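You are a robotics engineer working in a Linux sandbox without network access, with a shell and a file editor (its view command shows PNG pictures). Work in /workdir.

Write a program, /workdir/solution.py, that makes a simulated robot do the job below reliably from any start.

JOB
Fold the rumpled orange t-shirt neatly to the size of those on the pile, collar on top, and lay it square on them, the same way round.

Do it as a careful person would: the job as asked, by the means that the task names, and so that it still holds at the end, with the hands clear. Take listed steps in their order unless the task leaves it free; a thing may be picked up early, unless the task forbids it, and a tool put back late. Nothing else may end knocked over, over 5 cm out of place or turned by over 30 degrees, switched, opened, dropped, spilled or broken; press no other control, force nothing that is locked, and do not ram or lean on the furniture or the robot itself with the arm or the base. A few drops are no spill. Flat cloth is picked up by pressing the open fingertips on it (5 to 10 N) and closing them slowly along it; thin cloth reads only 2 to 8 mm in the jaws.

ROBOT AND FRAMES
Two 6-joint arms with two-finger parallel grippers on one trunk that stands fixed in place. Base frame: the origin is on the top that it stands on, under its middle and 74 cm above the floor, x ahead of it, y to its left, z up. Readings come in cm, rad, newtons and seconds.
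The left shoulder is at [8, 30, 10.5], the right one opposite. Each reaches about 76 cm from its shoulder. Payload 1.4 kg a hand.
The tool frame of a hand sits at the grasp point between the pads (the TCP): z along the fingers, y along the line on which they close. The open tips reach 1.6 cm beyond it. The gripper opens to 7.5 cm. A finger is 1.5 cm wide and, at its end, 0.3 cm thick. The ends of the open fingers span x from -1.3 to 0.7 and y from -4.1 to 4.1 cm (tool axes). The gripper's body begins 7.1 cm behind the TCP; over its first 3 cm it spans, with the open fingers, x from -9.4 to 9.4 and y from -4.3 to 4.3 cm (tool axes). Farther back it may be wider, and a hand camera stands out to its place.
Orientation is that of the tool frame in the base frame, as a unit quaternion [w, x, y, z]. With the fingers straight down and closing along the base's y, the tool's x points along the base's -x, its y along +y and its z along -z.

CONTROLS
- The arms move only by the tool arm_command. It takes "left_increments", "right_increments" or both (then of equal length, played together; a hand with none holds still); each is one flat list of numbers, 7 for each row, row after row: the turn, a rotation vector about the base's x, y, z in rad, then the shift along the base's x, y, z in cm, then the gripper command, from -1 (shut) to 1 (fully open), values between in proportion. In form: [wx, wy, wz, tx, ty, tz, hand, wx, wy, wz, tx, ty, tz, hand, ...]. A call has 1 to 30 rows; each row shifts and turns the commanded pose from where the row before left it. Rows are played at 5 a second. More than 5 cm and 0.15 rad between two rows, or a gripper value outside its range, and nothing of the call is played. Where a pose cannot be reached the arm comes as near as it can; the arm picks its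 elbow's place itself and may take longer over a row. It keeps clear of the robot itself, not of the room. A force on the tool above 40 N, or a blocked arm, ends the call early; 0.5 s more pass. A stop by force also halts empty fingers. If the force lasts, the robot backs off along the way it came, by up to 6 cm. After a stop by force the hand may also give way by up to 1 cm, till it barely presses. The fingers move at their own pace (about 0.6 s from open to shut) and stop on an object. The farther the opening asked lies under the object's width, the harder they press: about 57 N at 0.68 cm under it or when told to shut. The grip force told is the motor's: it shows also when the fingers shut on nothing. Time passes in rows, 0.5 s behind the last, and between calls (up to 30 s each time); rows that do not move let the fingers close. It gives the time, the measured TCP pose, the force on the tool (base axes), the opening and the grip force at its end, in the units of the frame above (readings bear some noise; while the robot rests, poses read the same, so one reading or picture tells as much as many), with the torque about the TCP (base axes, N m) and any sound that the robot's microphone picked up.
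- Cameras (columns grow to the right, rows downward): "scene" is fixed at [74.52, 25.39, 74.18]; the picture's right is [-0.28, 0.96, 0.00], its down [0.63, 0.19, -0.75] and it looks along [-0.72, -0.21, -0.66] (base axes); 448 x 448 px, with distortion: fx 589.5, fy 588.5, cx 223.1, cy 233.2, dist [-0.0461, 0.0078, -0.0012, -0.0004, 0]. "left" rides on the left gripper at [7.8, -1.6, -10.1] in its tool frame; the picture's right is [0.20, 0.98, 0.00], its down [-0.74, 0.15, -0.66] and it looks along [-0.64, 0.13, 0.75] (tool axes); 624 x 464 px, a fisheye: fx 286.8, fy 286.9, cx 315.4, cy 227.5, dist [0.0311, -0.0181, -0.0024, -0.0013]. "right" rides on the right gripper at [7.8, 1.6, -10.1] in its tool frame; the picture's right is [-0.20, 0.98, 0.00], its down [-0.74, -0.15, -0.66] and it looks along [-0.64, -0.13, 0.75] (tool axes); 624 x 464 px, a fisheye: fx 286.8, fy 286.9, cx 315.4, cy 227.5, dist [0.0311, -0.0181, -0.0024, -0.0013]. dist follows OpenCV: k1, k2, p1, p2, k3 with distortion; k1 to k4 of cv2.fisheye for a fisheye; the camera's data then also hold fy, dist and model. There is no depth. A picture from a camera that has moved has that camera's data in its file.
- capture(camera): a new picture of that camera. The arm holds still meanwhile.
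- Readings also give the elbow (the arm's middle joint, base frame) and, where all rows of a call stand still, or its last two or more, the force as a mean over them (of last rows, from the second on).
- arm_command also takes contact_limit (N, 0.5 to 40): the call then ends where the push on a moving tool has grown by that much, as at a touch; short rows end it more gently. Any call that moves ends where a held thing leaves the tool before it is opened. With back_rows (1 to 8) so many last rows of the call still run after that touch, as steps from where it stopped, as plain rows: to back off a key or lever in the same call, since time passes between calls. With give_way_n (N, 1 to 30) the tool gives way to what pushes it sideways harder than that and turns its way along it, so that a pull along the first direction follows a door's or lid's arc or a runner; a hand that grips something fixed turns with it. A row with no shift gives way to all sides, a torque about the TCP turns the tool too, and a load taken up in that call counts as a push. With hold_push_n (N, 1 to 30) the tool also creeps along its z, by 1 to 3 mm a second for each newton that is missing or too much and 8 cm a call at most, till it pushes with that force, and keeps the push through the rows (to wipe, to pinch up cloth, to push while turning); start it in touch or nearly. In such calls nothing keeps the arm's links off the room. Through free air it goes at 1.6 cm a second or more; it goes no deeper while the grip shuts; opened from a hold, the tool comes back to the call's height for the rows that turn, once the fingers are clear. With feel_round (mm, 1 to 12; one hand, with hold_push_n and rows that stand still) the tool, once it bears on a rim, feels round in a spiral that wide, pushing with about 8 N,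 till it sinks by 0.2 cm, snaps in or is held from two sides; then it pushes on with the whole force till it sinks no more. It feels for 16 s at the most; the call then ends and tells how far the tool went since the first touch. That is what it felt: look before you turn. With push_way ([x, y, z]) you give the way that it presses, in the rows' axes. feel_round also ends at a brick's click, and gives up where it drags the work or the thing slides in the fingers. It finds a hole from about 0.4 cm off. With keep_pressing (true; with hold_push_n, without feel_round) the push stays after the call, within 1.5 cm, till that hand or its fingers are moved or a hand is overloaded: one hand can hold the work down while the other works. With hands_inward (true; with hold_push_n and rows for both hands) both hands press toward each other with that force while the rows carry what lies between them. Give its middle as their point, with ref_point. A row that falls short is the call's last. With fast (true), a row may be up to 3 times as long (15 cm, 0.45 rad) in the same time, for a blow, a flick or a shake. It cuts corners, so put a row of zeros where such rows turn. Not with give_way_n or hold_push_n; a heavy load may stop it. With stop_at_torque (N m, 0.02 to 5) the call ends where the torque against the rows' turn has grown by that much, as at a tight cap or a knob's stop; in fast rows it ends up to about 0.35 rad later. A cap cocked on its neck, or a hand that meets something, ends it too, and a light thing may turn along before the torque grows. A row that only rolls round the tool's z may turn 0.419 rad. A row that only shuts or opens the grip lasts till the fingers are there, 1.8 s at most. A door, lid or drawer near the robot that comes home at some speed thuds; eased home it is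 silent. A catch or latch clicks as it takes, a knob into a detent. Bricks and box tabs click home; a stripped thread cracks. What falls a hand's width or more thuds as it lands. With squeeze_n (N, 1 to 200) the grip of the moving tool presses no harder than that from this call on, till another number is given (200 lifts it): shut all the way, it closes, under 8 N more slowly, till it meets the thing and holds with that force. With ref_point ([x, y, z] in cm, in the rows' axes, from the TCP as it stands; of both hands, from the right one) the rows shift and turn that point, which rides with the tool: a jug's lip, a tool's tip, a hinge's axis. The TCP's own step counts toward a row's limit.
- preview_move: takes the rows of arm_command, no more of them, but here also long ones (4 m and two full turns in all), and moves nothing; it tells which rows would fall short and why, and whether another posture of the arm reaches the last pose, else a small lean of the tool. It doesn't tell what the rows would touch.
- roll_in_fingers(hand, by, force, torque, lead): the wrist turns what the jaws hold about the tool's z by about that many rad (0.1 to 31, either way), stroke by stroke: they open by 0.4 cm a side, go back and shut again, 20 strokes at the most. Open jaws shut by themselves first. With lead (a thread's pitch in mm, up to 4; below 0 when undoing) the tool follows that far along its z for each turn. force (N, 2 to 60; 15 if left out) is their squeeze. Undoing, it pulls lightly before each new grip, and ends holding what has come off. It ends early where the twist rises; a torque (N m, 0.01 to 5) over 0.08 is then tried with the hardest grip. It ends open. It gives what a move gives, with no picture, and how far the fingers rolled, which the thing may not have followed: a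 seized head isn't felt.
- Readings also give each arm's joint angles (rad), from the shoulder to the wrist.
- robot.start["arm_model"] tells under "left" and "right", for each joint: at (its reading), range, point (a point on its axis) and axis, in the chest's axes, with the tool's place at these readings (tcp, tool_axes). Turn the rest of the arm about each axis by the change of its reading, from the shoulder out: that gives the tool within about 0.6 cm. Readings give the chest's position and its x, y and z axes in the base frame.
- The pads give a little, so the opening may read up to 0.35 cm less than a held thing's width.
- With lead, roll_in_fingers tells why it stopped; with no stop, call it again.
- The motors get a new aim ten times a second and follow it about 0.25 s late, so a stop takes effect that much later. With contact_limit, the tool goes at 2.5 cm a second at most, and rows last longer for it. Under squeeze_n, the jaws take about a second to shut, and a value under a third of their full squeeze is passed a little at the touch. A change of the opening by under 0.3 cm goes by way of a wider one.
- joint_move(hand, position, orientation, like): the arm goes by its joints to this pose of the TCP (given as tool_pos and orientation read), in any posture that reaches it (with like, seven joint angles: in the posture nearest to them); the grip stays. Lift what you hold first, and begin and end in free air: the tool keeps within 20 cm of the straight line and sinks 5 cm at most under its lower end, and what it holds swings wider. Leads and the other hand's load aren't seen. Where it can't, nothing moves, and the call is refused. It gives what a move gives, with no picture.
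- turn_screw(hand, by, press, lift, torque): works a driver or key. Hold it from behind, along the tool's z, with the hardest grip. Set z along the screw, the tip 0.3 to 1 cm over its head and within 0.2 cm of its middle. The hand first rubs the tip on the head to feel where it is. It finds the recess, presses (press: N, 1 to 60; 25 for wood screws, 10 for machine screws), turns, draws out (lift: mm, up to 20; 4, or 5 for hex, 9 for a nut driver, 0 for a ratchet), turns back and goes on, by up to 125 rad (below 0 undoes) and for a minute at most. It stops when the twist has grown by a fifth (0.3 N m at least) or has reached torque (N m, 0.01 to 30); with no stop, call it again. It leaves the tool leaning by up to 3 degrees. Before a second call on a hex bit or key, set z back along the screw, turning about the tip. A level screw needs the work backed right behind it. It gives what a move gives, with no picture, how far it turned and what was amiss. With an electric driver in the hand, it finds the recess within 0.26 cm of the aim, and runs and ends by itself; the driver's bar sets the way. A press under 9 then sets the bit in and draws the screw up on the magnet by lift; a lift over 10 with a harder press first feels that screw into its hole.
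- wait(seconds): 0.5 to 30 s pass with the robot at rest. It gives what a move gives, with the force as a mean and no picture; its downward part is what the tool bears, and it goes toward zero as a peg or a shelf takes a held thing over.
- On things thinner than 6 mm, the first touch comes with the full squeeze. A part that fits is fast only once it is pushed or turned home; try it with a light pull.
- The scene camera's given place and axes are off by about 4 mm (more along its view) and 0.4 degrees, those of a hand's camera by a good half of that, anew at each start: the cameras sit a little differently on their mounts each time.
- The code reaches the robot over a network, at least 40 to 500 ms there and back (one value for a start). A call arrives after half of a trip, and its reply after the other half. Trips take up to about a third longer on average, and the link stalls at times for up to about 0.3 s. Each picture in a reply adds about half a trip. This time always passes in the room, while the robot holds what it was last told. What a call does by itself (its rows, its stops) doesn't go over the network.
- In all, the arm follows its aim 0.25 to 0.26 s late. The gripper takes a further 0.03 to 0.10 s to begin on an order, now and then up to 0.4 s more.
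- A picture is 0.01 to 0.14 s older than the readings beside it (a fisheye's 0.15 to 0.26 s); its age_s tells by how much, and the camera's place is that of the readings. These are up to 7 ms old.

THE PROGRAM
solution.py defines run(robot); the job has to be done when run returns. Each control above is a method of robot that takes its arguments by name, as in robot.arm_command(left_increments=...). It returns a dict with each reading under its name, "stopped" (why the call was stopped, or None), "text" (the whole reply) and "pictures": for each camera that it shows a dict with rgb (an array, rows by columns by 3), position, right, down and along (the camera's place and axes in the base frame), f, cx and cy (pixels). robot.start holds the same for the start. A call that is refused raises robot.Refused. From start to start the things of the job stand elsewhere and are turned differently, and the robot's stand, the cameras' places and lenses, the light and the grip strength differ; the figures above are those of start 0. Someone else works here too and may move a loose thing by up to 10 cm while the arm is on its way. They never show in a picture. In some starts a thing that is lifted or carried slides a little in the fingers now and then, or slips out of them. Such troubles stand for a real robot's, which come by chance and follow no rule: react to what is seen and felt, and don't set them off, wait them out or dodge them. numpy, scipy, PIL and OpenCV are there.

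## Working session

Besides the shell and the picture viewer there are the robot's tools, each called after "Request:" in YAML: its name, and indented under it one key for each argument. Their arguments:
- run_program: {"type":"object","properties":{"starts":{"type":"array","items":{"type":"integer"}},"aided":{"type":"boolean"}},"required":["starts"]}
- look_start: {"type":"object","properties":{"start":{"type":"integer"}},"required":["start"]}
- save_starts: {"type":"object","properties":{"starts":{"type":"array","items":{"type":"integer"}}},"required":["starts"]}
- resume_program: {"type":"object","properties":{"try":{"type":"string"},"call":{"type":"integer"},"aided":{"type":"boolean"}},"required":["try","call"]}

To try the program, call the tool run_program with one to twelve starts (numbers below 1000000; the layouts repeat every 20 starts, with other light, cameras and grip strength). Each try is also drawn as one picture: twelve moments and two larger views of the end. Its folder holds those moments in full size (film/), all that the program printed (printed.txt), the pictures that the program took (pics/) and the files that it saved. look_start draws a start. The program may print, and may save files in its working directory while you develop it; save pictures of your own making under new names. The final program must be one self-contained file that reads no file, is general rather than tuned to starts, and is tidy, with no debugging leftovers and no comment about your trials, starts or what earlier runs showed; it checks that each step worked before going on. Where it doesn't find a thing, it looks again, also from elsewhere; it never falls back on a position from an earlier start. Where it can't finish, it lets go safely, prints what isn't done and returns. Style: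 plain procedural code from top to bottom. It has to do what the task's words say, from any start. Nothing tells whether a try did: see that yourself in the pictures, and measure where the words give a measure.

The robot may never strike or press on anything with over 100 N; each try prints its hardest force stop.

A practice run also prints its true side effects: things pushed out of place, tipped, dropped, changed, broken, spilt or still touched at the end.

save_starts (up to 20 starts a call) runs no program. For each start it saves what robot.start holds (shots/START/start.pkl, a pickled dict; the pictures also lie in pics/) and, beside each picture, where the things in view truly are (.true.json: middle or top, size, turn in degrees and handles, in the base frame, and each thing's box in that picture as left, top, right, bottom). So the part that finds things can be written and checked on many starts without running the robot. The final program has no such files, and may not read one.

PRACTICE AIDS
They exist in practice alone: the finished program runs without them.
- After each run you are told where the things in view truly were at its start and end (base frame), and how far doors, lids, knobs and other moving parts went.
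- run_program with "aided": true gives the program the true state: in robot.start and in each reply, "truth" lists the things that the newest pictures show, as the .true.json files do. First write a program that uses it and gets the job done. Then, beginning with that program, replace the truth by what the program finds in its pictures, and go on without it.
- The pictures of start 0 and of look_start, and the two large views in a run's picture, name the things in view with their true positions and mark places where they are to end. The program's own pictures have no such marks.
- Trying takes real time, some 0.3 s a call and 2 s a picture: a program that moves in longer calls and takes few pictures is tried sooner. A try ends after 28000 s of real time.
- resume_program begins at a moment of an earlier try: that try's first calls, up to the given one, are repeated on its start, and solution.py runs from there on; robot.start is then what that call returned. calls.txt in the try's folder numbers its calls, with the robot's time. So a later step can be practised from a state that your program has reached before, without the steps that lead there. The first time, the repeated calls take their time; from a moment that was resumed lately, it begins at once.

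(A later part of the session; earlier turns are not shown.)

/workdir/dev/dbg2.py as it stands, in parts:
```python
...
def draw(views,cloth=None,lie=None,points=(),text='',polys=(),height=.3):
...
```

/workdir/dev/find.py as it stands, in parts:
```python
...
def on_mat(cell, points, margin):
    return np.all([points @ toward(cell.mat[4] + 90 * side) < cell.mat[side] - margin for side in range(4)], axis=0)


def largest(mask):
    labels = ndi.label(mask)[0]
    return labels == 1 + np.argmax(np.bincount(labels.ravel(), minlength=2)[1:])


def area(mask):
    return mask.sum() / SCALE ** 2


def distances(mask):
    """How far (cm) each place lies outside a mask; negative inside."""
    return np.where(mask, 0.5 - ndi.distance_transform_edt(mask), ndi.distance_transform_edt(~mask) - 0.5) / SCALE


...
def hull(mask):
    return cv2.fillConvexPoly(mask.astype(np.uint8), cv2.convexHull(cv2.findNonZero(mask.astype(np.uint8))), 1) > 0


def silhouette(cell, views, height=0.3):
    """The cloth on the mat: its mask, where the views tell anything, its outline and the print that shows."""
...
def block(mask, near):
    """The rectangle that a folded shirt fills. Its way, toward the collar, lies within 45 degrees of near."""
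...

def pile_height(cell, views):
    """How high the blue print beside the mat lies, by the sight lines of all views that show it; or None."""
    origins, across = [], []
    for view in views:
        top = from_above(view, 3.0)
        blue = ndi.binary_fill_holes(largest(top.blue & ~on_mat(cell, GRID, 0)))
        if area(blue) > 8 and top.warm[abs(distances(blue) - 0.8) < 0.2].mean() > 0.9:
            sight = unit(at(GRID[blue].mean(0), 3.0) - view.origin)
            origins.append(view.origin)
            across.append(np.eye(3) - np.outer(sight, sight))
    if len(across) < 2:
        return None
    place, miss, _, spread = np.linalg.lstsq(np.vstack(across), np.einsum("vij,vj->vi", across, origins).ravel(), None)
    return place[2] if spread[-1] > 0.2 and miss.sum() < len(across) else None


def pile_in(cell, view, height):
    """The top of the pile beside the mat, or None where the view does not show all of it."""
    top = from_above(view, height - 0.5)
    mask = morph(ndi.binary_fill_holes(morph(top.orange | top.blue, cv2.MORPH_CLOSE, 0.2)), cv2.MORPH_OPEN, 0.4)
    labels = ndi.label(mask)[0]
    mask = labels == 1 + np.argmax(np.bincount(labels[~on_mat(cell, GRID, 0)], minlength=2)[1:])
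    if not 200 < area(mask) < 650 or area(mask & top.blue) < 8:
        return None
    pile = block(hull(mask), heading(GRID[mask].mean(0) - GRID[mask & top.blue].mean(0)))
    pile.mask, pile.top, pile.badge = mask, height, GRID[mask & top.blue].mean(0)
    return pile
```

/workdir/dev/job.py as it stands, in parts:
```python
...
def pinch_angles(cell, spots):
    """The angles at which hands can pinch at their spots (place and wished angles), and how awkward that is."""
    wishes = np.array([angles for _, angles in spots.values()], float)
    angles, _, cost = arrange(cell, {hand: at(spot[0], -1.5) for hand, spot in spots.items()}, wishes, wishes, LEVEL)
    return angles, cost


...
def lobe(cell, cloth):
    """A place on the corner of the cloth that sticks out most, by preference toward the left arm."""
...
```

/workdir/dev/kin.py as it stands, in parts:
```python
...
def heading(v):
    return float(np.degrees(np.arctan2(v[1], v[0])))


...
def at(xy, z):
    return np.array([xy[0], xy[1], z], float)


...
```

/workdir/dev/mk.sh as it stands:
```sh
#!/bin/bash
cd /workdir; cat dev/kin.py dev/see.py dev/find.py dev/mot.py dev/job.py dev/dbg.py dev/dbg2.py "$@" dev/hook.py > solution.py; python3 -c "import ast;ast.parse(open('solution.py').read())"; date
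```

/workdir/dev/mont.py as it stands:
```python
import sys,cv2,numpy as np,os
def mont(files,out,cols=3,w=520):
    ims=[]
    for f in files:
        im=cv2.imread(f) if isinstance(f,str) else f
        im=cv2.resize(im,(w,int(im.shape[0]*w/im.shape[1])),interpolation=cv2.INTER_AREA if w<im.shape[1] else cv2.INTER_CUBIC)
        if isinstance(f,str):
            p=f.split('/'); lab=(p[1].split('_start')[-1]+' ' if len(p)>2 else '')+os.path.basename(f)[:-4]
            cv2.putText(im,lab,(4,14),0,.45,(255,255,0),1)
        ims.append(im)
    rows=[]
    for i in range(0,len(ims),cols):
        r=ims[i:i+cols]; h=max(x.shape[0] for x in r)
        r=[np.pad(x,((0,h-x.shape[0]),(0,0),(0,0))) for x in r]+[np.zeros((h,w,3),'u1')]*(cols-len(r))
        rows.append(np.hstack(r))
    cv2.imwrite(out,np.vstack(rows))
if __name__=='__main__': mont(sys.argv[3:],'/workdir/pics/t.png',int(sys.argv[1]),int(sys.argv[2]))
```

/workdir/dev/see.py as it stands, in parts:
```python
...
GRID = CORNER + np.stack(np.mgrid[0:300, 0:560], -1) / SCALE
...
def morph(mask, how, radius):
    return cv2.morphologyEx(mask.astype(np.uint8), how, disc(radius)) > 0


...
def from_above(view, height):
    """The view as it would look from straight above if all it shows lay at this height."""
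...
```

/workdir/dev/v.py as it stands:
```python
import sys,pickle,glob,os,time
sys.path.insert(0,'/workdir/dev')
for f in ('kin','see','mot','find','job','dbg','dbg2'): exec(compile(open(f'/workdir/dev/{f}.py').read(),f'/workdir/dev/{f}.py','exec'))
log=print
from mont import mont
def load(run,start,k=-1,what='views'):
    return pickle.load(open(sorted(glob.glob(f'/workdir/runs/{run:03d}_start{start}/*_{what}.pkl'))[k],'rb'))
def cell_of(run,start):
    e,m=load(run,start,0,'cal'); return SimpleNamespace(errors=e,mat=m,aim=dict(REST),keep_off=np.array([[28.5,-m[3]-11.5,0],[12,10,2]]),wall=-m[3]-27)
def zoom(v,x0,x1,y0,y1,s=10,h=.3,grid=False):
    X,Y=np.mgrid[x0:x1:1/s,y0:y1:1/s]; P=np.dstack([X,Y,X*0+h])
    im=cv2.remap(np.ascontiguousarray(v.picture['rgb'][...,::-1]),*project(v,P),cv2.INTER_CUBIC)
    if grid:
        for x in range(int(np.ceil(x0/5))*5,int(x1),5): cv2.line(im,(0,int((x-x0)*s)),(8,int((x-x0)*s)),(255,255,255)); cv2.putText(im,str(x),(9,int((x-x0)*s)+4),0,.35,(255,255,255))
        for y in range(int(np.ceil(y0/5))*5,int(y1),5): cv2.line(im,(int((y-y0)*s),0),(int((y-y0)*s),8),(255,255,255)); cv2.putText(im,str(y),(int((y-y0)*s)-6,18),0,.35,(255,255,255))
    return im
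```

Request:
run_program:
  starts: [0,1,2,3,4,5,6,7,8,13]
  aided: true

```text
start 0: the program ran to its end; ended at 23 s after 21 calls; force stops 0; side effects: none; picture: runs/017_start0/film.png
truly, at the start (base frame, cm): orange t-shirt middle [25.4, 13.1, 2.4], its own corners (two of the hem, then the upper outer ends) [[24.1, 15.8, 0.1], [23.4, 13.4, 0.1], [28.8, 8.8, 0.1], [17.2, 12.9, 0.7]], the middle of its top edge [31.3, 14.5, 1.0], 23% lying open; folded orange t-shirt middle [28.5, -27.5, 3.1], turned 91.0 degrees; folded orange t-shirt middle [27.5, -27.9, 1.0], turned 89.0 degrees; cool pack middle [36.2, 50.5, 0.8], turned -179.0 degrees; test strip box middle [24.2, 50.7, 0.9], turned 178.0 degrees; blue mailer left inner wall middle [27.6, 61.5, 0.2], turned to 0.0 degrees (shut 90.0, open 0.0); blue mailer left wall top middle [27.6, 65.1, 0.2], turned to 0.0 degrees (shut 90.0, open 0.0); blue mailer left front ear middle [37.0, 69.8, 0.2], turned to -0.0 degrees (shut 90.0, open 0.0); blue mailer left outer wall middle [27.6, 68.8, 0.2], turned to 0.0 degrees (shut 90.0, open 0.0)
truly, at the end (base frame, cm): orange t-shirt middle [25.4, 13.1, 2.4], its own corners (two of the hem, then the upper outer ends) [[24.1, 15.8, 0.1], [23.4, 13.4, 0.1], [28.8, 8.8, 0.1], [17.2, 12.9, 0.7]], the middle of its top edge [31.3, 14.5, 1.0], 23% lying open; folded orange t-shirt middle [28.5, -27.5, 3.1], turned 91.0 degrees; folded orange t-shirt middle [27.5, -27.9, 1.0], turned 89.0 degrees
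truly, parts that move: blue mailer left inner wall turns from 90 (shut) to 0 (open) degrees: 0 at the start, 0 to 0 on the way, 0 at the end; blue mailer left wall top turns from 90 (shut) to 0 (open) degrees: 0 at the start, 0 to 0 on the way, 0 at the end; blue mailer left front ear turns from 90 (shut) to 0 (open) degrees: -0 at the start, -0 to -0 on the way, -0 at the end; blue mailer left outer wall turns from 90 (shut) to 0 (open) degrees: 0 at the start, 0 to 0 on the way, 0 at the end
FAILED

start 1: the program ran to its end; ended at 22 s after 21 calls; force stops 0; side effects: none; picture: runs/017_start1/film.png
truly, at the start (base frame, cm): orange t-shirt middle [23.8, 15.3, 2.4], its own corners (two of the hem, then the upper outer ends) [[23.1, 18.2, 0.1], [21.9, 16.0, 0.1], [26.2, 10.4, 0.1], [15.7, 16.7, 0.7]], the middle of its top edge [29.9, 15.3, 1.0], 23% lying open; folded orange t-shirt middle [28.5, -27.5, 3.1], turned 91.0 degrees; folded orange t-shirt middle [27.5, -27.9, 1.0], turned 89.0 degrees; cool pack middle [36.2, 50.5, 0.8], turned -179.0 degrees; test strip box middle [24.2, 50.7, 0.9], turned 178.0 degrees; blue mailer left inner wall middle [27.6, 61.5, 0.2], turned to 0.0 degrees (shut 90.0, open 0.0); blue mailer left wall top middle [27.6, 65.1, 0.2], turned to 0.0 degrees (shut 90.0, open 0.0); blue mailer left front ear middle [37.0, 69.8, 0.2], turned to -0.0 degrees (shut 90.0, open 0.0); blue mailer left outer wall middle [27.6, 68.8, 0.2], turned to 0.0 degrees (shut 90.0, open 0.0)
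truly, at the end (base frame, cm): orange t-shirt middle [23.8, 15.3, 2.4], its own corners (two of the hem, then the upper outer ends) [[23.1, 18.2, 0.1], [21.9, 16.0, 0.1], [26.2, 10.4, 0.1], [15.7, 16.7, 0.7]], the middle of its top edge [29.9, 15.3, 1.0], 23% lying open; folded orange t-shirt middle [28.5, -27.5, 3.1], turned 91.0 degrees; folded orange t-shirt middle [27.5, -27.9, 1.0], turned 89.0 degrees
truly, parts that move: blue mailer left inner wall turns from 90 (shut) to 0 (open) degrees: 0 at the start, 0 to 0 on the way, 0 at the end; blue mailer left wall top turns from 90 (shut) to 0 (open) degrees: 0 at the start, 0 to 0 on the way, 0 at the end; blue mailer left front ear turns from 90 (shut) to 0 (open) degrees: -0 at the start, -0 to -0 on the way, -0 at the end; blue mailer left outer wall turns from 90 (shut) to 0 (open) degrees: 0 at the start, 0 to 0 on the way, 0 at the end
FAILED

start 2: the program ran to its end; ended at 22 s after 21 calls; force stops 0; side effects: none; picture: runs/017_start2/film.png
truly, at the start (base frame, cm): orange t-shirt middle [20.2, 0.4, 2.4], its own corners (two of the hem, then the upper outer ends) [[19.0, 3.2, 0.1], [18.2, 0.8, 0.1], [23.3, -4.1, 0.1], [11.9, 0.6, 0.7]], the middle of its top edge [26.2, 1.4, 1.0], 23% lying open; folded orange t-shirt middle [28.5, -32.5, 3.1], turned 91.0 degrees; folded orange t-shirt middle [27.5, -32.9, 1.0], turned 89.0 degrees; cool pack middle [36.2, 45.5, 0.8], turned -179.0 degrees; test strip box middle [24.2, 45.7, 0.9], turned 178.0 degrees; blue mailer left inner wall middle [27.6, 56.5, 0.2], turned to 0.0 degrees (shut 90.0, open 0.0); pond sample flask middle [12.5, 45.5, 1.0], turned -178.0 degrees; blue mailer left wall top middle [27.6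, 60.1, 0.2], turned to 0.0 degrees (shut 90.0, open 0.0); blue mailer left front ear middle [37.0, 64.8, 0.2], turned to -0.0 degrees (shut 90.0, open 0.0); blue mailer left outer wall middle [27.6, 63.8, 0.2], turned to 0.0 degrees (shut 90.0, open 0.0)
truly, at the end (base frame, cm): orange t-shirt middle [20.2, 0.4, 2.4], its own corners (two of the hem, then the upper outer ends) [[19.0, 3.2, 0.1], [18.2, 0.8, 0.1], [23.3, -4.1, 0.1], [11.9, 0.6, 0.7]], the middle of its top edge [26.2, 1.4, 1.0], 23% lying open; folded orange t-shirt middle [28.5, -32.5, 3.1], turned 91.0 degrees
truly, parts that move: blue mailer left inner wall turns from 90 (shut) to 0 (open) degrees: 0 at the start, 0 to 0 on the way, 0 at the end; blue mailer left wall top turns from 90 (shut) to 0 (open) degrees: 0 at the start, 0 to 0 on the way, 0 at the end; blue mailer left front ear turns from 90 (shut) to 0 (open) degrees: -0 at the start, -0 to -0 on the way, -0 at the end; blue mailer left outer wall turns from 90 (shut) to 0 (open) degrees: 0 at the start, 0 to 0 on the way, 0 at the end; blue mailer left back ear turns from 90 (shut) to 0 (open) degrees: 0 at the start, 0 to 0 on the way, 0 at the end
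FAILED

start 3: the program ran to its end; ended at 27 s after 21 calls; force stops 0; side effects: none; picture: runs/017_start3/film.png
truly, at the start (base frame, cm): orange t-shirt middle [18.0, 8.2, 2.4], its own corners (two of the hem, then the upper outer ends) [[16.9, 11.1, 0.1], [16.0, 8.7, 0.1], [21.0, 3.7, 0.1], [9.8, 8.8, 0.7]], the middle of its top edge [24.1, 9.0, 1.0], 23% lying open; folded orange t-shirt middle [28.5, -27.5, 3.1], turned 91.0 degrees; cool pack middle [36.2, 50.5, 0.8], turned -179.0 degrees; test strip box middle [24.2, 50.7, 0.9], turned 178.0 degrees; pond sample flask middle [12.5, 50.5, 1.0], turned -178.0 degrees; blue mailer left inner wall middle [27.6, 61.5, 0.2], turned to 0.0 degrees (shut 90.0, open 0.0); blue mailer left wall top middle [27.6, 65.1, 0.2], turned to 0.0 degrees (shut 90.0, open 0.0); blue mailer left front ear middle [37.0, 69.8, 0.2], turned to -0.0 degrees (shut 90.0, open 0.0); blue mailer left outer wall middle [27.6, 68.8, 0.2], turned to 0.0 degrees (shut 90.0, open 0.0)
truly, at the end (base frame, cm): orange t-shirt middle [18.0, 8.2, 2.4], its own corners (two of the hem, then the upper outer ends) [[16.9, 11.1, 0.1], [16.0, 8.7, 0.1], [21.0, 3.7, 0.1], [9.8, 8.8, 0.7]], the middle of its top edge [24.1, 9.0, 1.0], 23% lying open; folded orange t-shirt middle [28.5, -27.5, 3.1], turned 91.0 degrees; folded orange t-shirt middle [27.5, -27.9, 1.0], turned 89.0 degrees
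truly, parts that move: blue mailer left inner wall turns from 90 (shut) to 0 (open) degrees: 0 at the start, 0 to 0 on the way, 0 at the end; blue mailer left wall top turns from 90 (shut) to 0 (open) degrees: 0 at the start, 0 to 0 on the way, 0 at the end; blue mailer left front ear turns from 90 (shut) to 0 (open) degrees: -0 at the start, -0 to -0 on the way, -0 at the end; blue mailer left outer wall turns from 90 (shut) to 0 (open) degrees: 0 at the start, 0 to 0 on the way, 0 at the end
FAILED

start 4: the program ran to its end; ended at 28 s after 21 calls; force stops 0; side effects: none; picture: runs/017_start4/film.png
truly, at the start (base frame, cm): orange t-shirt middle [22.2, 9.4, 2.4], its own corners (two of the hem, then the upper outer ends) [[21.9, 12.4, 0.1], [20.4, 10.4, 0.1], [23.8, 4.2, 0.1], [14.4, 12.1, 0.7]], the middle of its top edge [28.2, 8.5, 1.0], 23% lying open; folded orange t-shirt middle [28.5, -27.5, 3.1], turned 91.0 degrees; folded orange t-shirt middle [27.5, -27.9, 1.0], turned 89.0 degrees; cool pack middle [36.2, 50.5, 0.8], turned -179.0 degrees; test strip box middle [24.2, 50.7, 0.9], turned 178.0 degrees; blue mailer left inner wall middle [27.6, 61.5, 0.2], turned to 0.0 degrees (shut 90.0, open 0.0); blue mailer left wall top middle [27.6, 65.1, 0.2], turned to 0.0 degrees (shut 90.0, open 0.0); blue mailer left front ear middle [37.0, 69.8, 0.2], turned to -0.0 degrees (shut 90.0, open 0.0); blue mailer left outer wall middle [27.6, 68.8, 0.2], turned to 0.0 degrees (shut 90.0, open 0.0)
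truly, at the end (base frame, cm): orange t-shirt middle [22.2, 9.4, 2.4], its own corners (two of the hem, then the upper outer ends) [[21.9, 12.4, 0.1], [20.4, 10.4, 0.1], [23.8, 4.2, 0.1], [14.4, 12.1, 0.7]], the middle of its top edge [28.2, 8.5, 1.0], 23% lying open; folded orange t-shirt middle [28.5, -27.5, 3.1], turned 91.0 degrees; folded orange t-shirt middle [27.5, -27.9, 1.0], turned 89.0 degrees
truly, parts that move: blue mailer left inner wall turns from 90 (shut) to 0 (open) degrees: 0 at the start, 0 to 0 on the way, 0 at the end; blue mailer left wall top turns from 90 (shut) to 0 (open) degrees: 0 at the start, 0 to 0 on the way, 0 at the end; blue mailer left front ear turns from 90 (shut) to 0 (open) degrees: -0 at the start, -0 to -0 on the way, -0 at the end; blue mailer left outer wall turns from 90 (shut) to 0 (open) degrees: 0 at the start, 0 to 0 on the way, 0 at the end
FAILED

start 5: the program ran to its end; ended at 21 s after 21 calls; force stops 0; side effects: none; picture: runs/017_start5/film.png
truly, at the start (base frame, cm): orange t-shirt middle [22.0, -0.4, 2.4], its own corners (two of the hem, then the upper outer ends) [[22.4, 2.6, 0.1], [20.5, 1.0, 0.1], [22.4, -5.9, 0.1], [15.1, 4.0, 0.7]], the middle of its top edge [27.7, -2.7, 1.0], 23% lying open; cool pack middle [36.2, 40.5, 0.8], turned -179.0 degrees; folded orange t-shirt middle [28.5, -37.5, 3.1], turned 91.0 degrees; folded orange t-shirt middle [27.5, -37.9, 1.0], turned 89.0 degrees; test strip box middle [24.2, 40.7, 0.9], turned 178.0 degrees; blue mailer left inner wall middle [27.6, 51.5, 0.2], turned to 0.0 degrees (shut 90.0, open 0.0); blue mailer left wall top middle [27.6, 55.1, 0.2], turned to 0.0 degrees (shut 90.0, open 0.0); blue mailer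 left front ear middle [37.0, 59.8, 0.2], turned to -0.0 degrees (shut 90.0, open 0.0); blue mailer left outer wall middle [27.6, 58.8, 0.2], turned to 0.0 degrees (shut 90.0, open 0.0); blue mailer left back ear middle [18.3, 59.8, 0.2], turned to 0.0 degrees (shut 90.0, open 0.0); blue mailer front wall middle [37.1, 72.5, 0.2], turned to 0.0 degrees (shut 90.0, open 0.0)
truly, at the end (base frame, cm): orange t-shirt middle [22.0, -0.4, 2.4], its own corners (two of the hem, then the upper outer ends) [[22.4, 2.6, 0.1], [20.5, 1.0, 0.1], [22.4, -5.9, 0.1], [15.1, 4.0, 0.7]], the middle of its top edge [27.7, -2.7, 1.0], 23% lying open; test strip box middle [24.2, 40.7, 0.9], turned 178.0 degrees; cool pack middle [36.2, 40.5, 0.8], turned -179.0 degrees
truly, parts that move: blue mailer left inner wall turns from 90 (shut) to 0 (open) degrees: 0 at the start, 0 to 0 on the way, 0 at the end; blue mailer left wall top turns from 90 (shut) to 0 (open) degrees: 0 at the start, 0 to 0 on the way, 0 at the end; blue mailer left front ear turns from 90 (shut) to 0 (open) degrees: -0 at the start, -0 to -0 on the way, -0 at the end; blue mailer left outer wall turns from 90 (shut) to 0 (open) degrees: 0 at the start, 0 to 0 on the way, 0 at the end; blue mailer left back ear turns from 90 (shut) to 0 (open) degrees: 0 at the start, 0 to 0 on the way, 0 at the end; blue mailer front wall turns from 90 (shut) to 0 (open) degrees: 0 at the start, 0 to 0 on the way, 0 at the end; blue mailer left lid wing turns from 90 (shut) to 0 (open) degrees: 0 at the start, 0 to 0 on the way, 0 at the end
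FAILED

start 6: the program ran to its end; ended at 23 s after 21 calls; force stops 0; side effects: none; picture: runs/017_start6/film.png
truly, at the start (base frame, cm): orange t-shirt middle [20.4, 6.3, 2.4], its own corners (two of the hem, then the upper outer ends) [[20.9, 9.3, 0.1], [18.9, 7.7, 0.1], [20.6, 0.8, 0.1], [13.6, 10.9, 0.7]], the middle of its top edge [26.0, 3.9, 1.0], 23% lying open; cool pack middle [36.2, 40.5, 0.8], turned -179.0 degrees; folded orange t-shirt middle [28.5, -37.5, 3.1], turned 91.0 degrees; folded orange t-shirt middle [27.5, -37.9, 1.0], turned 89.0 degrees; test strip box middle [24.2, 40.7, 0.9], turned 178.0 degrees; blue mailer left inner wall middle [27.6, 51.5, 0.2], turned to 0.0 degrees (shut 90.0, open 0.0); blue mailer left wall top middle [27.6, 55.1, 0.2], turned to 0.0 degrees (shut 90.0, open 0.0); blue mailer left front ear middle [37.0, 59.8, 0.2], turned to -0.0 degrees (shut 90.0, open 0.0); blue mailer left outer wall middle [27.6, 58.8, 0.2], turned to 0.0 degrees (shut 90.0, open 0.0); blue mailer front wall middle [37.1, 72.5, 0.2], turned to 0.0 degrees (shut 90.0, open 0.0)
truly, at the end (base frame, cm): orange t-shirt middle [20.4, 6.3, 2.4], its own corners (two of the hem, then the upper outer ends) [[20.9, 9.3, 0.1], [18.9, 7.7, 0.1], [20.6, 0.8, 0.1], [13.6, 10.9, 0.7]], the middle of its top edge [26.0, 3.9, 1.0], 23% lying open
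truly, parts that move: blue mailer left inner wall turns from 90 (shut) to 0 (open) degrees: 0 at the start, 0 to 0 on the way, 0 at the end; blue mailer left wall top turns from 90 (shut) to 0 (open) degrees: 0 at the start, 0 to 0 on the way, 0 at the end; blue mailer left front ear turns from 90 (shut) to 0 (open) degrees: -0 at the start, -0 to -0 on the way, -0 at the end; blue mailer left outer wall turns from 90 (shut) to 0 (open) degrees: 0 at the start, 0 to 0 on the way, 0 at the end; blue mailer front wall turns from 90 (shut) to 0 (open) degrees: 0 at the start, 0 to 0 on the way, 0 at the end; blue mailer left back ear turns from 90 (shut) to 0 (open) degrees: 0 at the start, 0 to 0 on the way, 0 at the end; blue mailer left lid wing turns from 90 (shut) to 0 (open) degrees: 0 at the start, 0 to 0 on the way, 0 at the end
FAILED

start 7: the program ran to its end; ended at 24 s after 21 calls; force stops 0; side effects: none; picture: runs/017_start7/film.png
truly, at the start (base frame, cm): orange t-shirt middle [27.7, 9.4, 2.4], its own corners (two of the hem, then the upper outer ends) [[28.2, 12.4, 0.1], [26.2, 10.8, 0.1], [27.9, 3.9, 0.1], [20.9, 14.1, 0.7]], the middle of its top edge [33.2, 6.9, 1.0], 23% lying open; folded orange t-shirt middle [28.5, -27.5, 3.1], turned 91.0 degrees; folded orange t-shirt middle [27.5, -27.9, 1.0], turned 89.0 degrees; cool pack middle [36.2, 50.5, 0.8], turned -179.0 degrees; test strip box middle [24.2, 50.7, 0.9], turned 178.0 degrees; blue mailer left inner wall middle [27.6, 61.5, 0.2], turned to 0.0 degrees (shut 90.0, open 0.0); blue mailer left wall top middle [27.6, 65.1, 0.2], turned to 0.0 degrees (shut 90.0, open 0.0); blue mailer left front ear middle [37.0, 69.8, 0.2], turned to -0.0 degrees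 (shut 90.0, open 0.0); blue mailer left outer wall middle [27.6, 68.8, 0.2], turned to 0.0 degrees (shut 90.0, open 0.0)
truly, at the end (base frame, cm): orange t-shirt middle [27.7, 9.4, 2.4], its own corners (two of the hem, then the upper outer ends) [[28.2, 12.4, 0.1], [26.2, 10.8, 0.1], [27.9, 3.9, 0.1], [20.9, 14.1, 0.7]], the middle of its top edge [33.2, 6.9, 1.0], 23% lying open; folded orange t-shirt middle [28.5, -27.5, 3.1], turned 91.0 degrees; folded orange t-shirt middle [27.5, -27.9, 1.0], turned 89.0 degrees
truly, parts that move: blue mailer left inner wall turns from 90 (shut) to 0 (open) degrees: 0 at the start, 0 to 0 on the way, 0 at the end; blue mailer left wall top turns from 90 (shut) to 0 (open) degrees: 0 at the start, 0 to 0 on the way, 0 at the end; blue mailer left front ear turns from 90 (shut) to 0 (open) degrees: -0 at the start, -0 to -0 on the way, -0 at the end; blue mailer left outer wall turns from 90 (shut) to 0 (open) degrees: 0 at the start, 0 to 0 on the way, 0 at the end
FAILED

start 8: the program ran to its end; ended at 22 s after 21 calls; force stops 0; side effects: none; picture: runs/017_start8/film.png
truly, at the start (base frame, cm): orange t-shirt middle [19.4, 8.9, 2.4], its own corners (two of the hem, then the upper outer ends) [[17.5, 11.3, 0.1], [17.3, 8.8, 0.1], [23.5, 5.4, 0.1], [11.3, 7.0, 0.7]], the middle of its top edge [24.9, 11.4, 1.0], 23% lying open; folded orange t-shirt middle [28.5, -27.5, 3.1], turned 91.0 degrees; cool pack middle [36.2, 50.5, 0.8], turned -179.0 degrees; test strip box middle [24.2, 50.7, 0.9], turned 178.0 degrees; pond sample flask middle [12.5, 50.5, 1.0], turned -178.0 degrees; blue mailer left inner wall middle [27.6, 61.5, 0.2], turned to 0.0 degrees (shut 90.0,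 open 0.0); blue mailer left wall top middle [27.6, 65.1, 0.2], turned to 0.0 degrees (shut 90.0, open 0.0); blue mailer left front ear middle [37.0, 69.8, 0.2], turned to -0.0 degrees (shut 90.0, open 0.0); blue mailer left outer wall middle [27.6, 68.8, 0.2], turned to 0.0 degrees (shut 90.0, open 0.0)
truly, at the end (base frame, cm): orange t-shirt middle [19.4, 8.9, 2.4], its own corners (two of the hem, then the upper outer ends) [[17.5, 11.3, 0.1], [17.3, 8.8, 0.1], [23.5, 5.4, 0.1], [11.3, 7.0, 0.7]], the middle of its top edge [24.9, 11.4, 1.0], 23% lying open; folded orange t-shirt middle [28.5, -27.5, 3.1], turned 91.0 degrees; folded orange t-shirt middle [27.5, -27.9, 1.0], turned 89.0 degrees
truly, parts that move: blue mailer left inner wall turns from 90 (shut) to 0 (open) degrees: 0 at the start, 0 to 0 on the way, 0 at the end; blue mailer left wall top turns from 90 (shut) to 0 (open) degrees: 0 at the start, 0 to 0 on the way, 0 at the end; blue mailer left front ear turns from 90 (shut) to 0 (open) degrees: -0 at the start, -0 to -0 on the way, -0 at the end; blue mailer left outer wall turns from 90 (shut) to 0 (open) degrees: 0 at the start, 0 to 0 on the way, 0 at the end
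FAILED

start 13: the program ran to its end; ended at 29 s after 21 calls; force stops 0; side effects: none; picture: runs/017_start13/film.png
truly, at the start (base frame, cm): orange t-shirt middle [15.3, 7.5, 2.4], its own corners (two of the hem, then the upper outer ends) [[14.1, 10.4, 0.1], [13.2, 8.0, 0.1], [18.2, 3.0, 0.1], [7.0, 8.0, 0.7]], the middle of its top edge [21.3, 8.3, 1.0], 23% lying open; folded orange t-shirt middle [28.5, -27.5, 3.1], turned 91.0 degrees; folded orange t-shirt middle [27.5, -27.9, 1.0], turned 89.0 degrees; cool pack middle [36.2, 50.5, 0.8], turned -179.0 degrees; test strip box middle [24.2, 50.7, 0.9], turned 178.0 degrees; blue mailer left inner wall middle [27.6, 61.5, 0.2], turned to 0.0 degrees (shut 90.0, open 0.0); blue mailer left wall top middle [27.6, 65.1, 0.2], turned to 0.0 degrees (shut 90.0, open 0.0); blue mailer left front ear middle [37.0, 69.8, 0.2], turned to -0.0 degrees (shut 90.0, open 0.0); blue mailer left outer wall middle [27.6, 68.8, 0.2], turned to 0.0 degrees (shut 90.0, open 0.0)
truly, at the end (base frame, cm): orange t-shirt middle [15.3, 7.5, 2.4], its own corners (two of the hem, then the upper outer ends) [[14.1, 10.4, 0.1], [13.2, 8.0, 0.1], [18.2, 3.0, 0.1], [7.0, 8.0, 0.7]], the middle of its top edge [21.3, 8.3, 1.0], 23% lying open; folded orange t-shirt middle [28.5, -27.5, 3.1], turned 91.0 degrees; folded orange t-shirt middle [27.5, -27.9, 1.0], turned 89.0 degrees
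truly, parts that move: blue mailer left inner wall turns from 90 (shut) to 0 (open) degrees: 0 at the start, 0 to 0 on the way, 0 at the end; blue mailer left wall top turns from 90 (shut) to 0 (open) degrees: 0 at the start, 0 to 0 on the way, 0 at the end; blue mailer left front ear turns from 90 (shut) to 0 (open) degrees: -0 at the start, -0 to -0 on the way, -0 at the end; blue mailer left outer wall turns from 90 (shut) to 0 (open) degrees: 0 at the start, 0 to 0 on the way, 0 at the end
FAILED
```

```bash
cd /workdir && tail -4 runs/017_start0/log.txt; cat > /tmp/t6.py <<'E'
exec(open('/workdir/dev/v.py').read())
for s in (0,1,2,3,4,5,6,7,8,13):
    cell=cell_of(17,s); out=[]
    for i,view in enumerate(load(17,s,0,'calviews')):
        top = from_above(view, 3.5)
        blue = ndi.binary_fill_holes(largest(top.blue & ~on_mat(cell, GRID, 0)))
        if area(blue)>8 and GRID[blue].mean(0)[1]<0: out.append(f'{i}{view.name[0]} a{area(blue):.0f} w{top.warm[abs(distances(blue) - 0.8) < 0.2].mean():.2f} {GRID[blue].mean(0).round(1)}')
    print(s,*out,sep=' | ')
E
python3 /tmp/t6.py
```

```text
    top = from_above(view, height - 0.5)
                           ~~~~~~~^~~~~
TypeError: unsupported operand type(s) for -: 'NoneType' and 'float'

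0 | 1r a20 w0.71 [ 33.2 -27.5] | 5l a19 w0.30 [ 32.6 -27.3] | 6r a22 w0.85 [ 32.7 -27.5] | 7l a19 w0.33 [ 32.5 -27.3] | 8r a23 w0.85 [ 32.7 -27.5] | 10r a18 w0.22 [ 32.5 -27.3] | 14r a22 w0.68 [ 32.7 -27.5]
1 | 0s a22 w0.43 [ 32.3 -27.6] | 1r a19 w0.66 [ 32.8 -27.7] | 5l a18 w0.09 [ 32.2 -27.5] | 6r a22 w0.81 [ 32.3 -27.6] | 8r a23 w0.88 [ 32.3 -27.5] | 10r a19 w0.29 [ 32.2 -27.4] | 14r a22 w0.79 [ 32.4 -27.5] | 15s a22 w0.45 [ 32.3 -27.6]
2 | 0s a18 w0.14 [ 32.3 -32.7] | 1r a23 w0.78 [ 32.3 -32.8] | 5l a17 w0.07 [ 32.2 -32.5] | 6r a23 w0.81 [ 32.3 -32.8] | 8r a23 w0.80 [ 32.3 -32.8] | 10r a18 w0.15 [ 32.1 -32.6] | 14r a22 w0.73 [ 32.3 -32.8] | 15s a18 w0.17 [ 32.3 -32.7]
3 | 1r a20 w0.69 [ 32.  -27.2] | 4r a16 w0.51 [ 31.8 -26.7] | 5l a19 w0.22 [ 31.5 -27. ] | 6r a22 w0.82 [ 31.5 -27.2] | 7l a19 w0.31 [ 31.3 -27. ] | 8r a23 w0.86 [ 31.6 -27.1] | 10r a19 w0.31 [ 31.4 -27. ] | 14r a22 w0.57 [ 31.6 -27.2]
4 | 0s a18 w0.16 [ 31.9 -27.7] | 1r a21 w0.70 [ 32.2 -27.9] | 4r a19 w0.51 [ 31.9 -27.5] | 5l a19 w0.23 [ 31.8 -27.7] | 6r a22 w0.83 [ 32.  -27.8] | 8r a23 w0.88 [ 32.  -27.8] | 10r a19 w0.26 [ 31.7 -27.6] | 14r a23 w0.78 [ 32.1 -27.8] | 15s a14 w0.07 [ 31.5 -28. ]
5 | 0s a13 w0.00 [ 32.4 -37.9] | 1r a24 w0.81 [ 32.3 -38.1] | 5l a16 w0.03 [ 32.3 -37.8] | 6r a23 w0.77 [ 32.4 -38. ] | 8r a23 w0.73 [ 32.4 -38. ] | 14r a22 w0.65 [ 32.4 -37.9]
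6 | 0s a18 w0.38 [ 32.4 -37.7] | 1r a23 w0.80 [ 32.4 -37.9] | 5l a16 w0.02 [ 32.4 -37.6] | 6r a22 w0.73 [ 32.4 -37.9] | 8r a23 w0.75 [ 32.4 -37.9] | 14r a23 w0.69 [ 32.4 -37.9] | 15s a19 w0.37 [ 32.4 -37.7]
7 | 0s a22 w0.50 [ 32.  -27.7] | 1r a20 w0.70 [ 32.3 -27.7] | 5l a19 w0.19 [ 31.8 -27.5] | 6r a23 w0.80 [ 31.9 -27.7] | 8r a23 w0.90 [ 32.  -27.7] | 10r a19 w0.29 [ 31.8 -27.5] | 14r a22 w0.69 [ 32.  -27.7] | 15s a22 w0.50 [ 32.  -27.7]
8 | 1r a20 w0.69 [ 32.7 -27.3] | 5l a19 w0.28 [ 32.  -27.2] | 6r a22 w0.85 [ 32.2 -27.3] | 7l a19 w0.32 [ 32.  -27.2] | 8r a23 w0.88 [ 32.2 -27.3] | 10r a19 w0.37 [ 32.  -27.1] | 14r a23 w0.81 [ 32.2 -27.3]
13 | 0s a23 w0.78 [ 32.4 -27.6] | 1r a21 w0.71 [ 32.7 -27.7] | 4r a11 w0.49 [ 32.9 -26.8] | 5l a19 w0.22 [ 32.2 -27.6] | 6r a23 w0.83 [ 32.4 -27.7] | 7l a19 w0.37 [ 32.2 -27.5] | 8r a23 w0.86 [ 32.4 -27.7] | 10r a19 w0.33 [ 32.2 -27.5] | 14r a23 w0.76 [ 32.4 -27.7] | 15s a23 w0.78 [ 32.4 -27.7]
```

```bash
cd /workdir && python3 - <<'E'
s=open('dev/find.py').read()
s=s.replace(s[s.index("def pile_height"):s.index("def pile_in")],'''def pile_height(cell, views):
    """The height at which the views agree on where the blue print beside the mat lies, or None."""
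    heights, tracks = np.arange(0, 12, 0.05), []
    for view in views:
        top = from_above(view, 3.0)
        blue = ndi.binary_fill_holes(largest(top.blue & ~on_mat(cell, GRID, 0)))
        if area(blue) > 8 and top.warm[abs(distances(blue) - 2) < 0.3].mean() > 0.4:
            sight = at(GRID[blue].mean(0), 3.0) - view.origin
            tracks.append(view.origin + np.outer(heights - view.origin[2], sight / sight[2]))
    if len(tracks) < 3:
        return None
    scatter = np.minimum(np.linalg.norm(tracks - np.median(tracks, axis=0), axis=2), 2).mean(0)
    return heights[scatter.argmin()] if scatter.min() < 1.2 else None


''')
open('dev/find.py','w').write(s)
E
cat > /tmp/t6.py <<'E'
exec(open('/workdir/dev/v.py').read())
ims=[]
for s in (0,1,2,3,4,5,6,7,8,13):
    cell=cell_of(17,s); V=load(17,s,0,'calviews'); h=pile_height(cell,V); p=pile_in(cell,V[-2],h); cell.tried=[]
    c=silhouette(cell,V[-3:]); q=next(lobe(cell,c))
    print(s,h,p.middle,p.badge,heading(p.way),q,pinch_angles(cell,{'left':(q,(-30,0,0))}))
    ims.append(draw(V[-3:],c,points=[q])[:200,150:400,::-1])
mont(ims,'/workdir/pics/t.png',5,300)
E
python3 /tmp/t6.py; dev/mk.sh
```

```text
0 3.3000000000000003 [ 28.31 -27.77] [ 32.95 -27.63] 178.61787673423308 [16.6 19.8] (array([[-19.39,  -8.49,   0.04]]), np.float64(0.07117123259199193))
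1 3.4000000000000004 [ 27.91 -27.75] [ 32.55 -27.65] 178.75549497651474 [16.2 24. ] (array([[ -4.08, -25.51,   0.2 ]]), np.float64(0.5560211586842696))
2 3.3000000000000003 [ 27.64 -32.93] [ 32.5  -32.98] 178.14164652057474 [11.4  7.2] (array([[-30.,   0.,   0.]]), np.float64(0.0))
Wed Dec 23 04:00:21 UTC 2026Traceback (most recent call last):
  File "/tmp/t6.py", line 6, in <module>
    print(s,h,p.middle,p.badge,heading(p.way),q,pinch_angles(cell,{'left':(q,(-30,0,0))}))
              ^^^^^^^^
AttributeError: 'NoneType' object has no attribute 'middle'
```

View /workdir/pics/t.png

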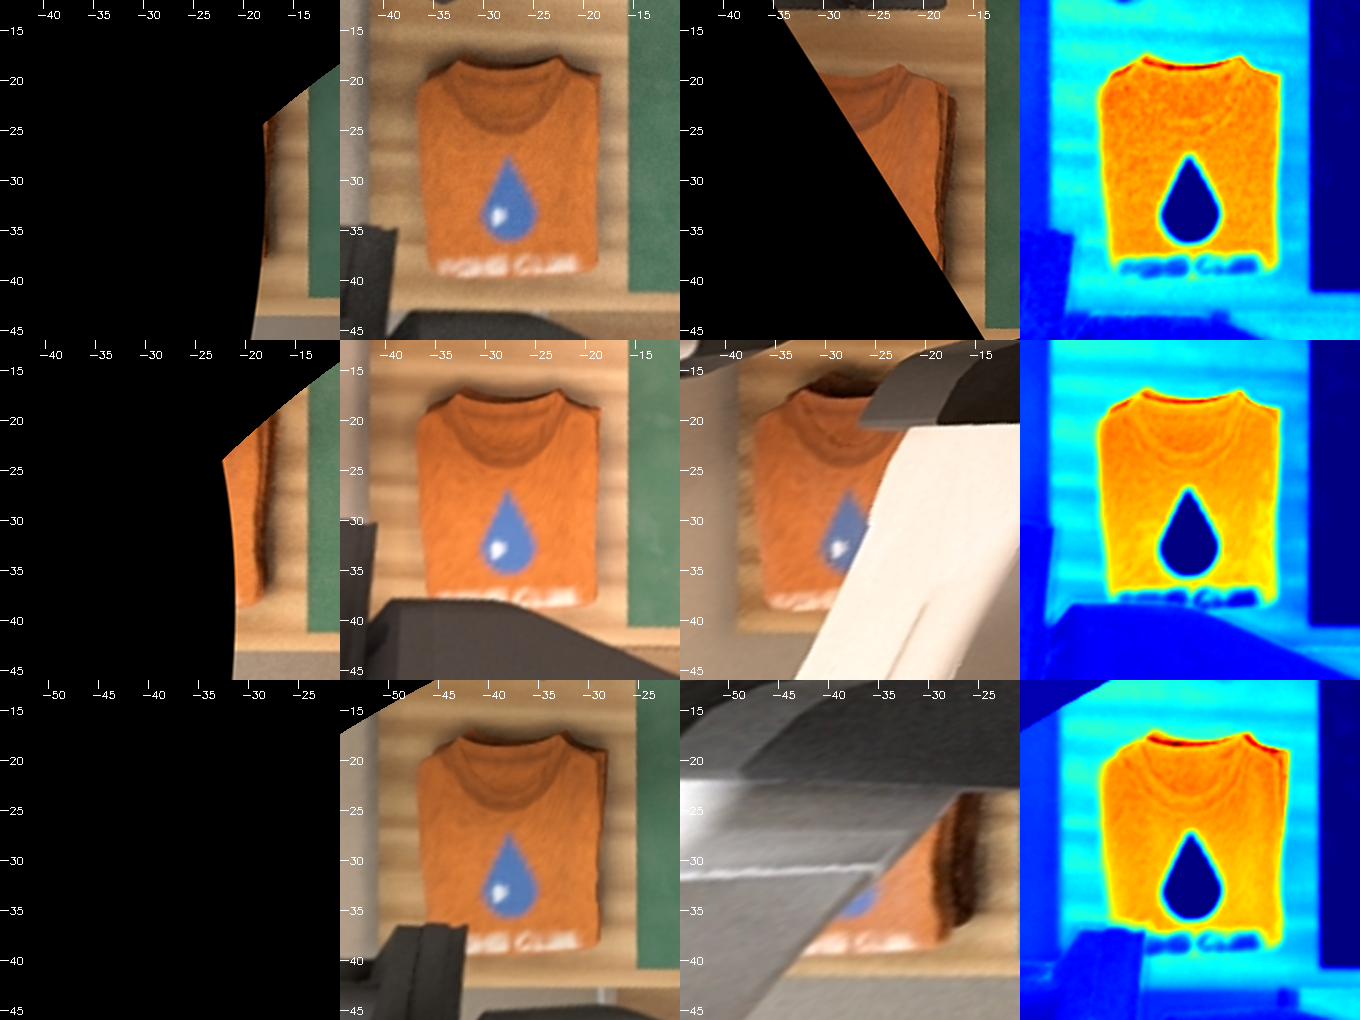

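```bash
cd /workdir && python3 - <<'E'
s=open('dev/find.py').read()
s=s[:s.index("def pile_in")]+'''def pile_in(cell, view, height):
    """The top of the pile beside the mat, or None where the view does not show it."""
    top = from_above(view, height - 0.5)
    labels = ndi.label(morph(top.orange, cv2.MORPH_OPEN, 0.4))[0]
    mask = hull(labels == np.argmax(np.bincount(labels[~on_mat(cell, GRID, 0) & (labels > 0)], minlength=1)))
    if not 200 < area(mask) < 650 or area(mask & top.blue) < 8:
        return None
    badge = GRID[mask & top.blue].mean(0)
    pile = block(mask, heading(GRID[mask].mean(0) - badge))
    pile.mask, pile.top, pile.badge = mask, height, badge
    return pile
'''
open('dev/find.py','w').write(s)
E
rm pics/t.png; python3 /tmp/t6.py; dev/mk.sh
```

```text
0 3.3000000000000003 [ 28.31 -27.77] [ 32.95 -27.63] 178.8998856506169 [16.6 19.8] (array([[-19.39,  -8.49,   0.04]]), np.float64(0.07117123259199193))
1 3.4000000000000004 [ 27.91 -27.75] [ 32.55 -27.65] 178.6282114113641 [16.2 24. ] (array([[ -4.08, -25.51,   0.2 ]]), np.float64(0.5560211586842696))
2 3.3000000000000003 [ 27.64 -32.94] [ 32.5  -32.98] 178.08791311826198 [11.4  7.2] (array([[-30.,   0.,   0.]]), np.float64(0.0))
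3 3.3000000000000003 [ 26.68 -27.47] [ 31.81 -27.37] 178.97765086164176 [ 8.6 15.6] (array([[-30.,   0.,   0.]]), np.float64(0.0))
4 3.35 [ 27.51 -28.  ] [ 32.2  -27.95] 178.4961238575441 [15.8 18.8] (array([[-18.4 ,  -8.65,   0.06]]), np.float64(0.07889875103128613))
5 3.45 [ 27.63 -38.03] [ 32.56 -38.15] 177.5714540672673 [18.   9.8] (array([[-30.,   0.,   0.]]), np.float64(0.0))
6 3.35 [ 27.73 -38.  ] [ 32.63 -38.14] 177.19223397050357 [17.  16.6] (array([[-28.94,  -0.52,   0.  ]]), np.float64(0.0004587963084107797))
7 3.35 [ 27.5  -27.89] [ 32.19 -27.8 ] 179.5190355385056 [23.6 20. ] (array([[-30.,   0.,   0.]]), np.float64(0.0))
8 3.3000000000000003 [ 27.63 -27.6 ] [ 32.41 -27.43] 179.53548290367615 [14.8 19.4] (array([[-16.28,  -6.73,   0.06]]), np.float64(0.07708427960155063))
13 3.45 [ 27.92 -27.87] [ 32.59 -27.75] 179.2652385757654 [ 6.6 15. ] (array([[-30.,   0.,   0.]]), np.float64(0.0))
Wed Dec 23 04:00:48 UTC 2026
```

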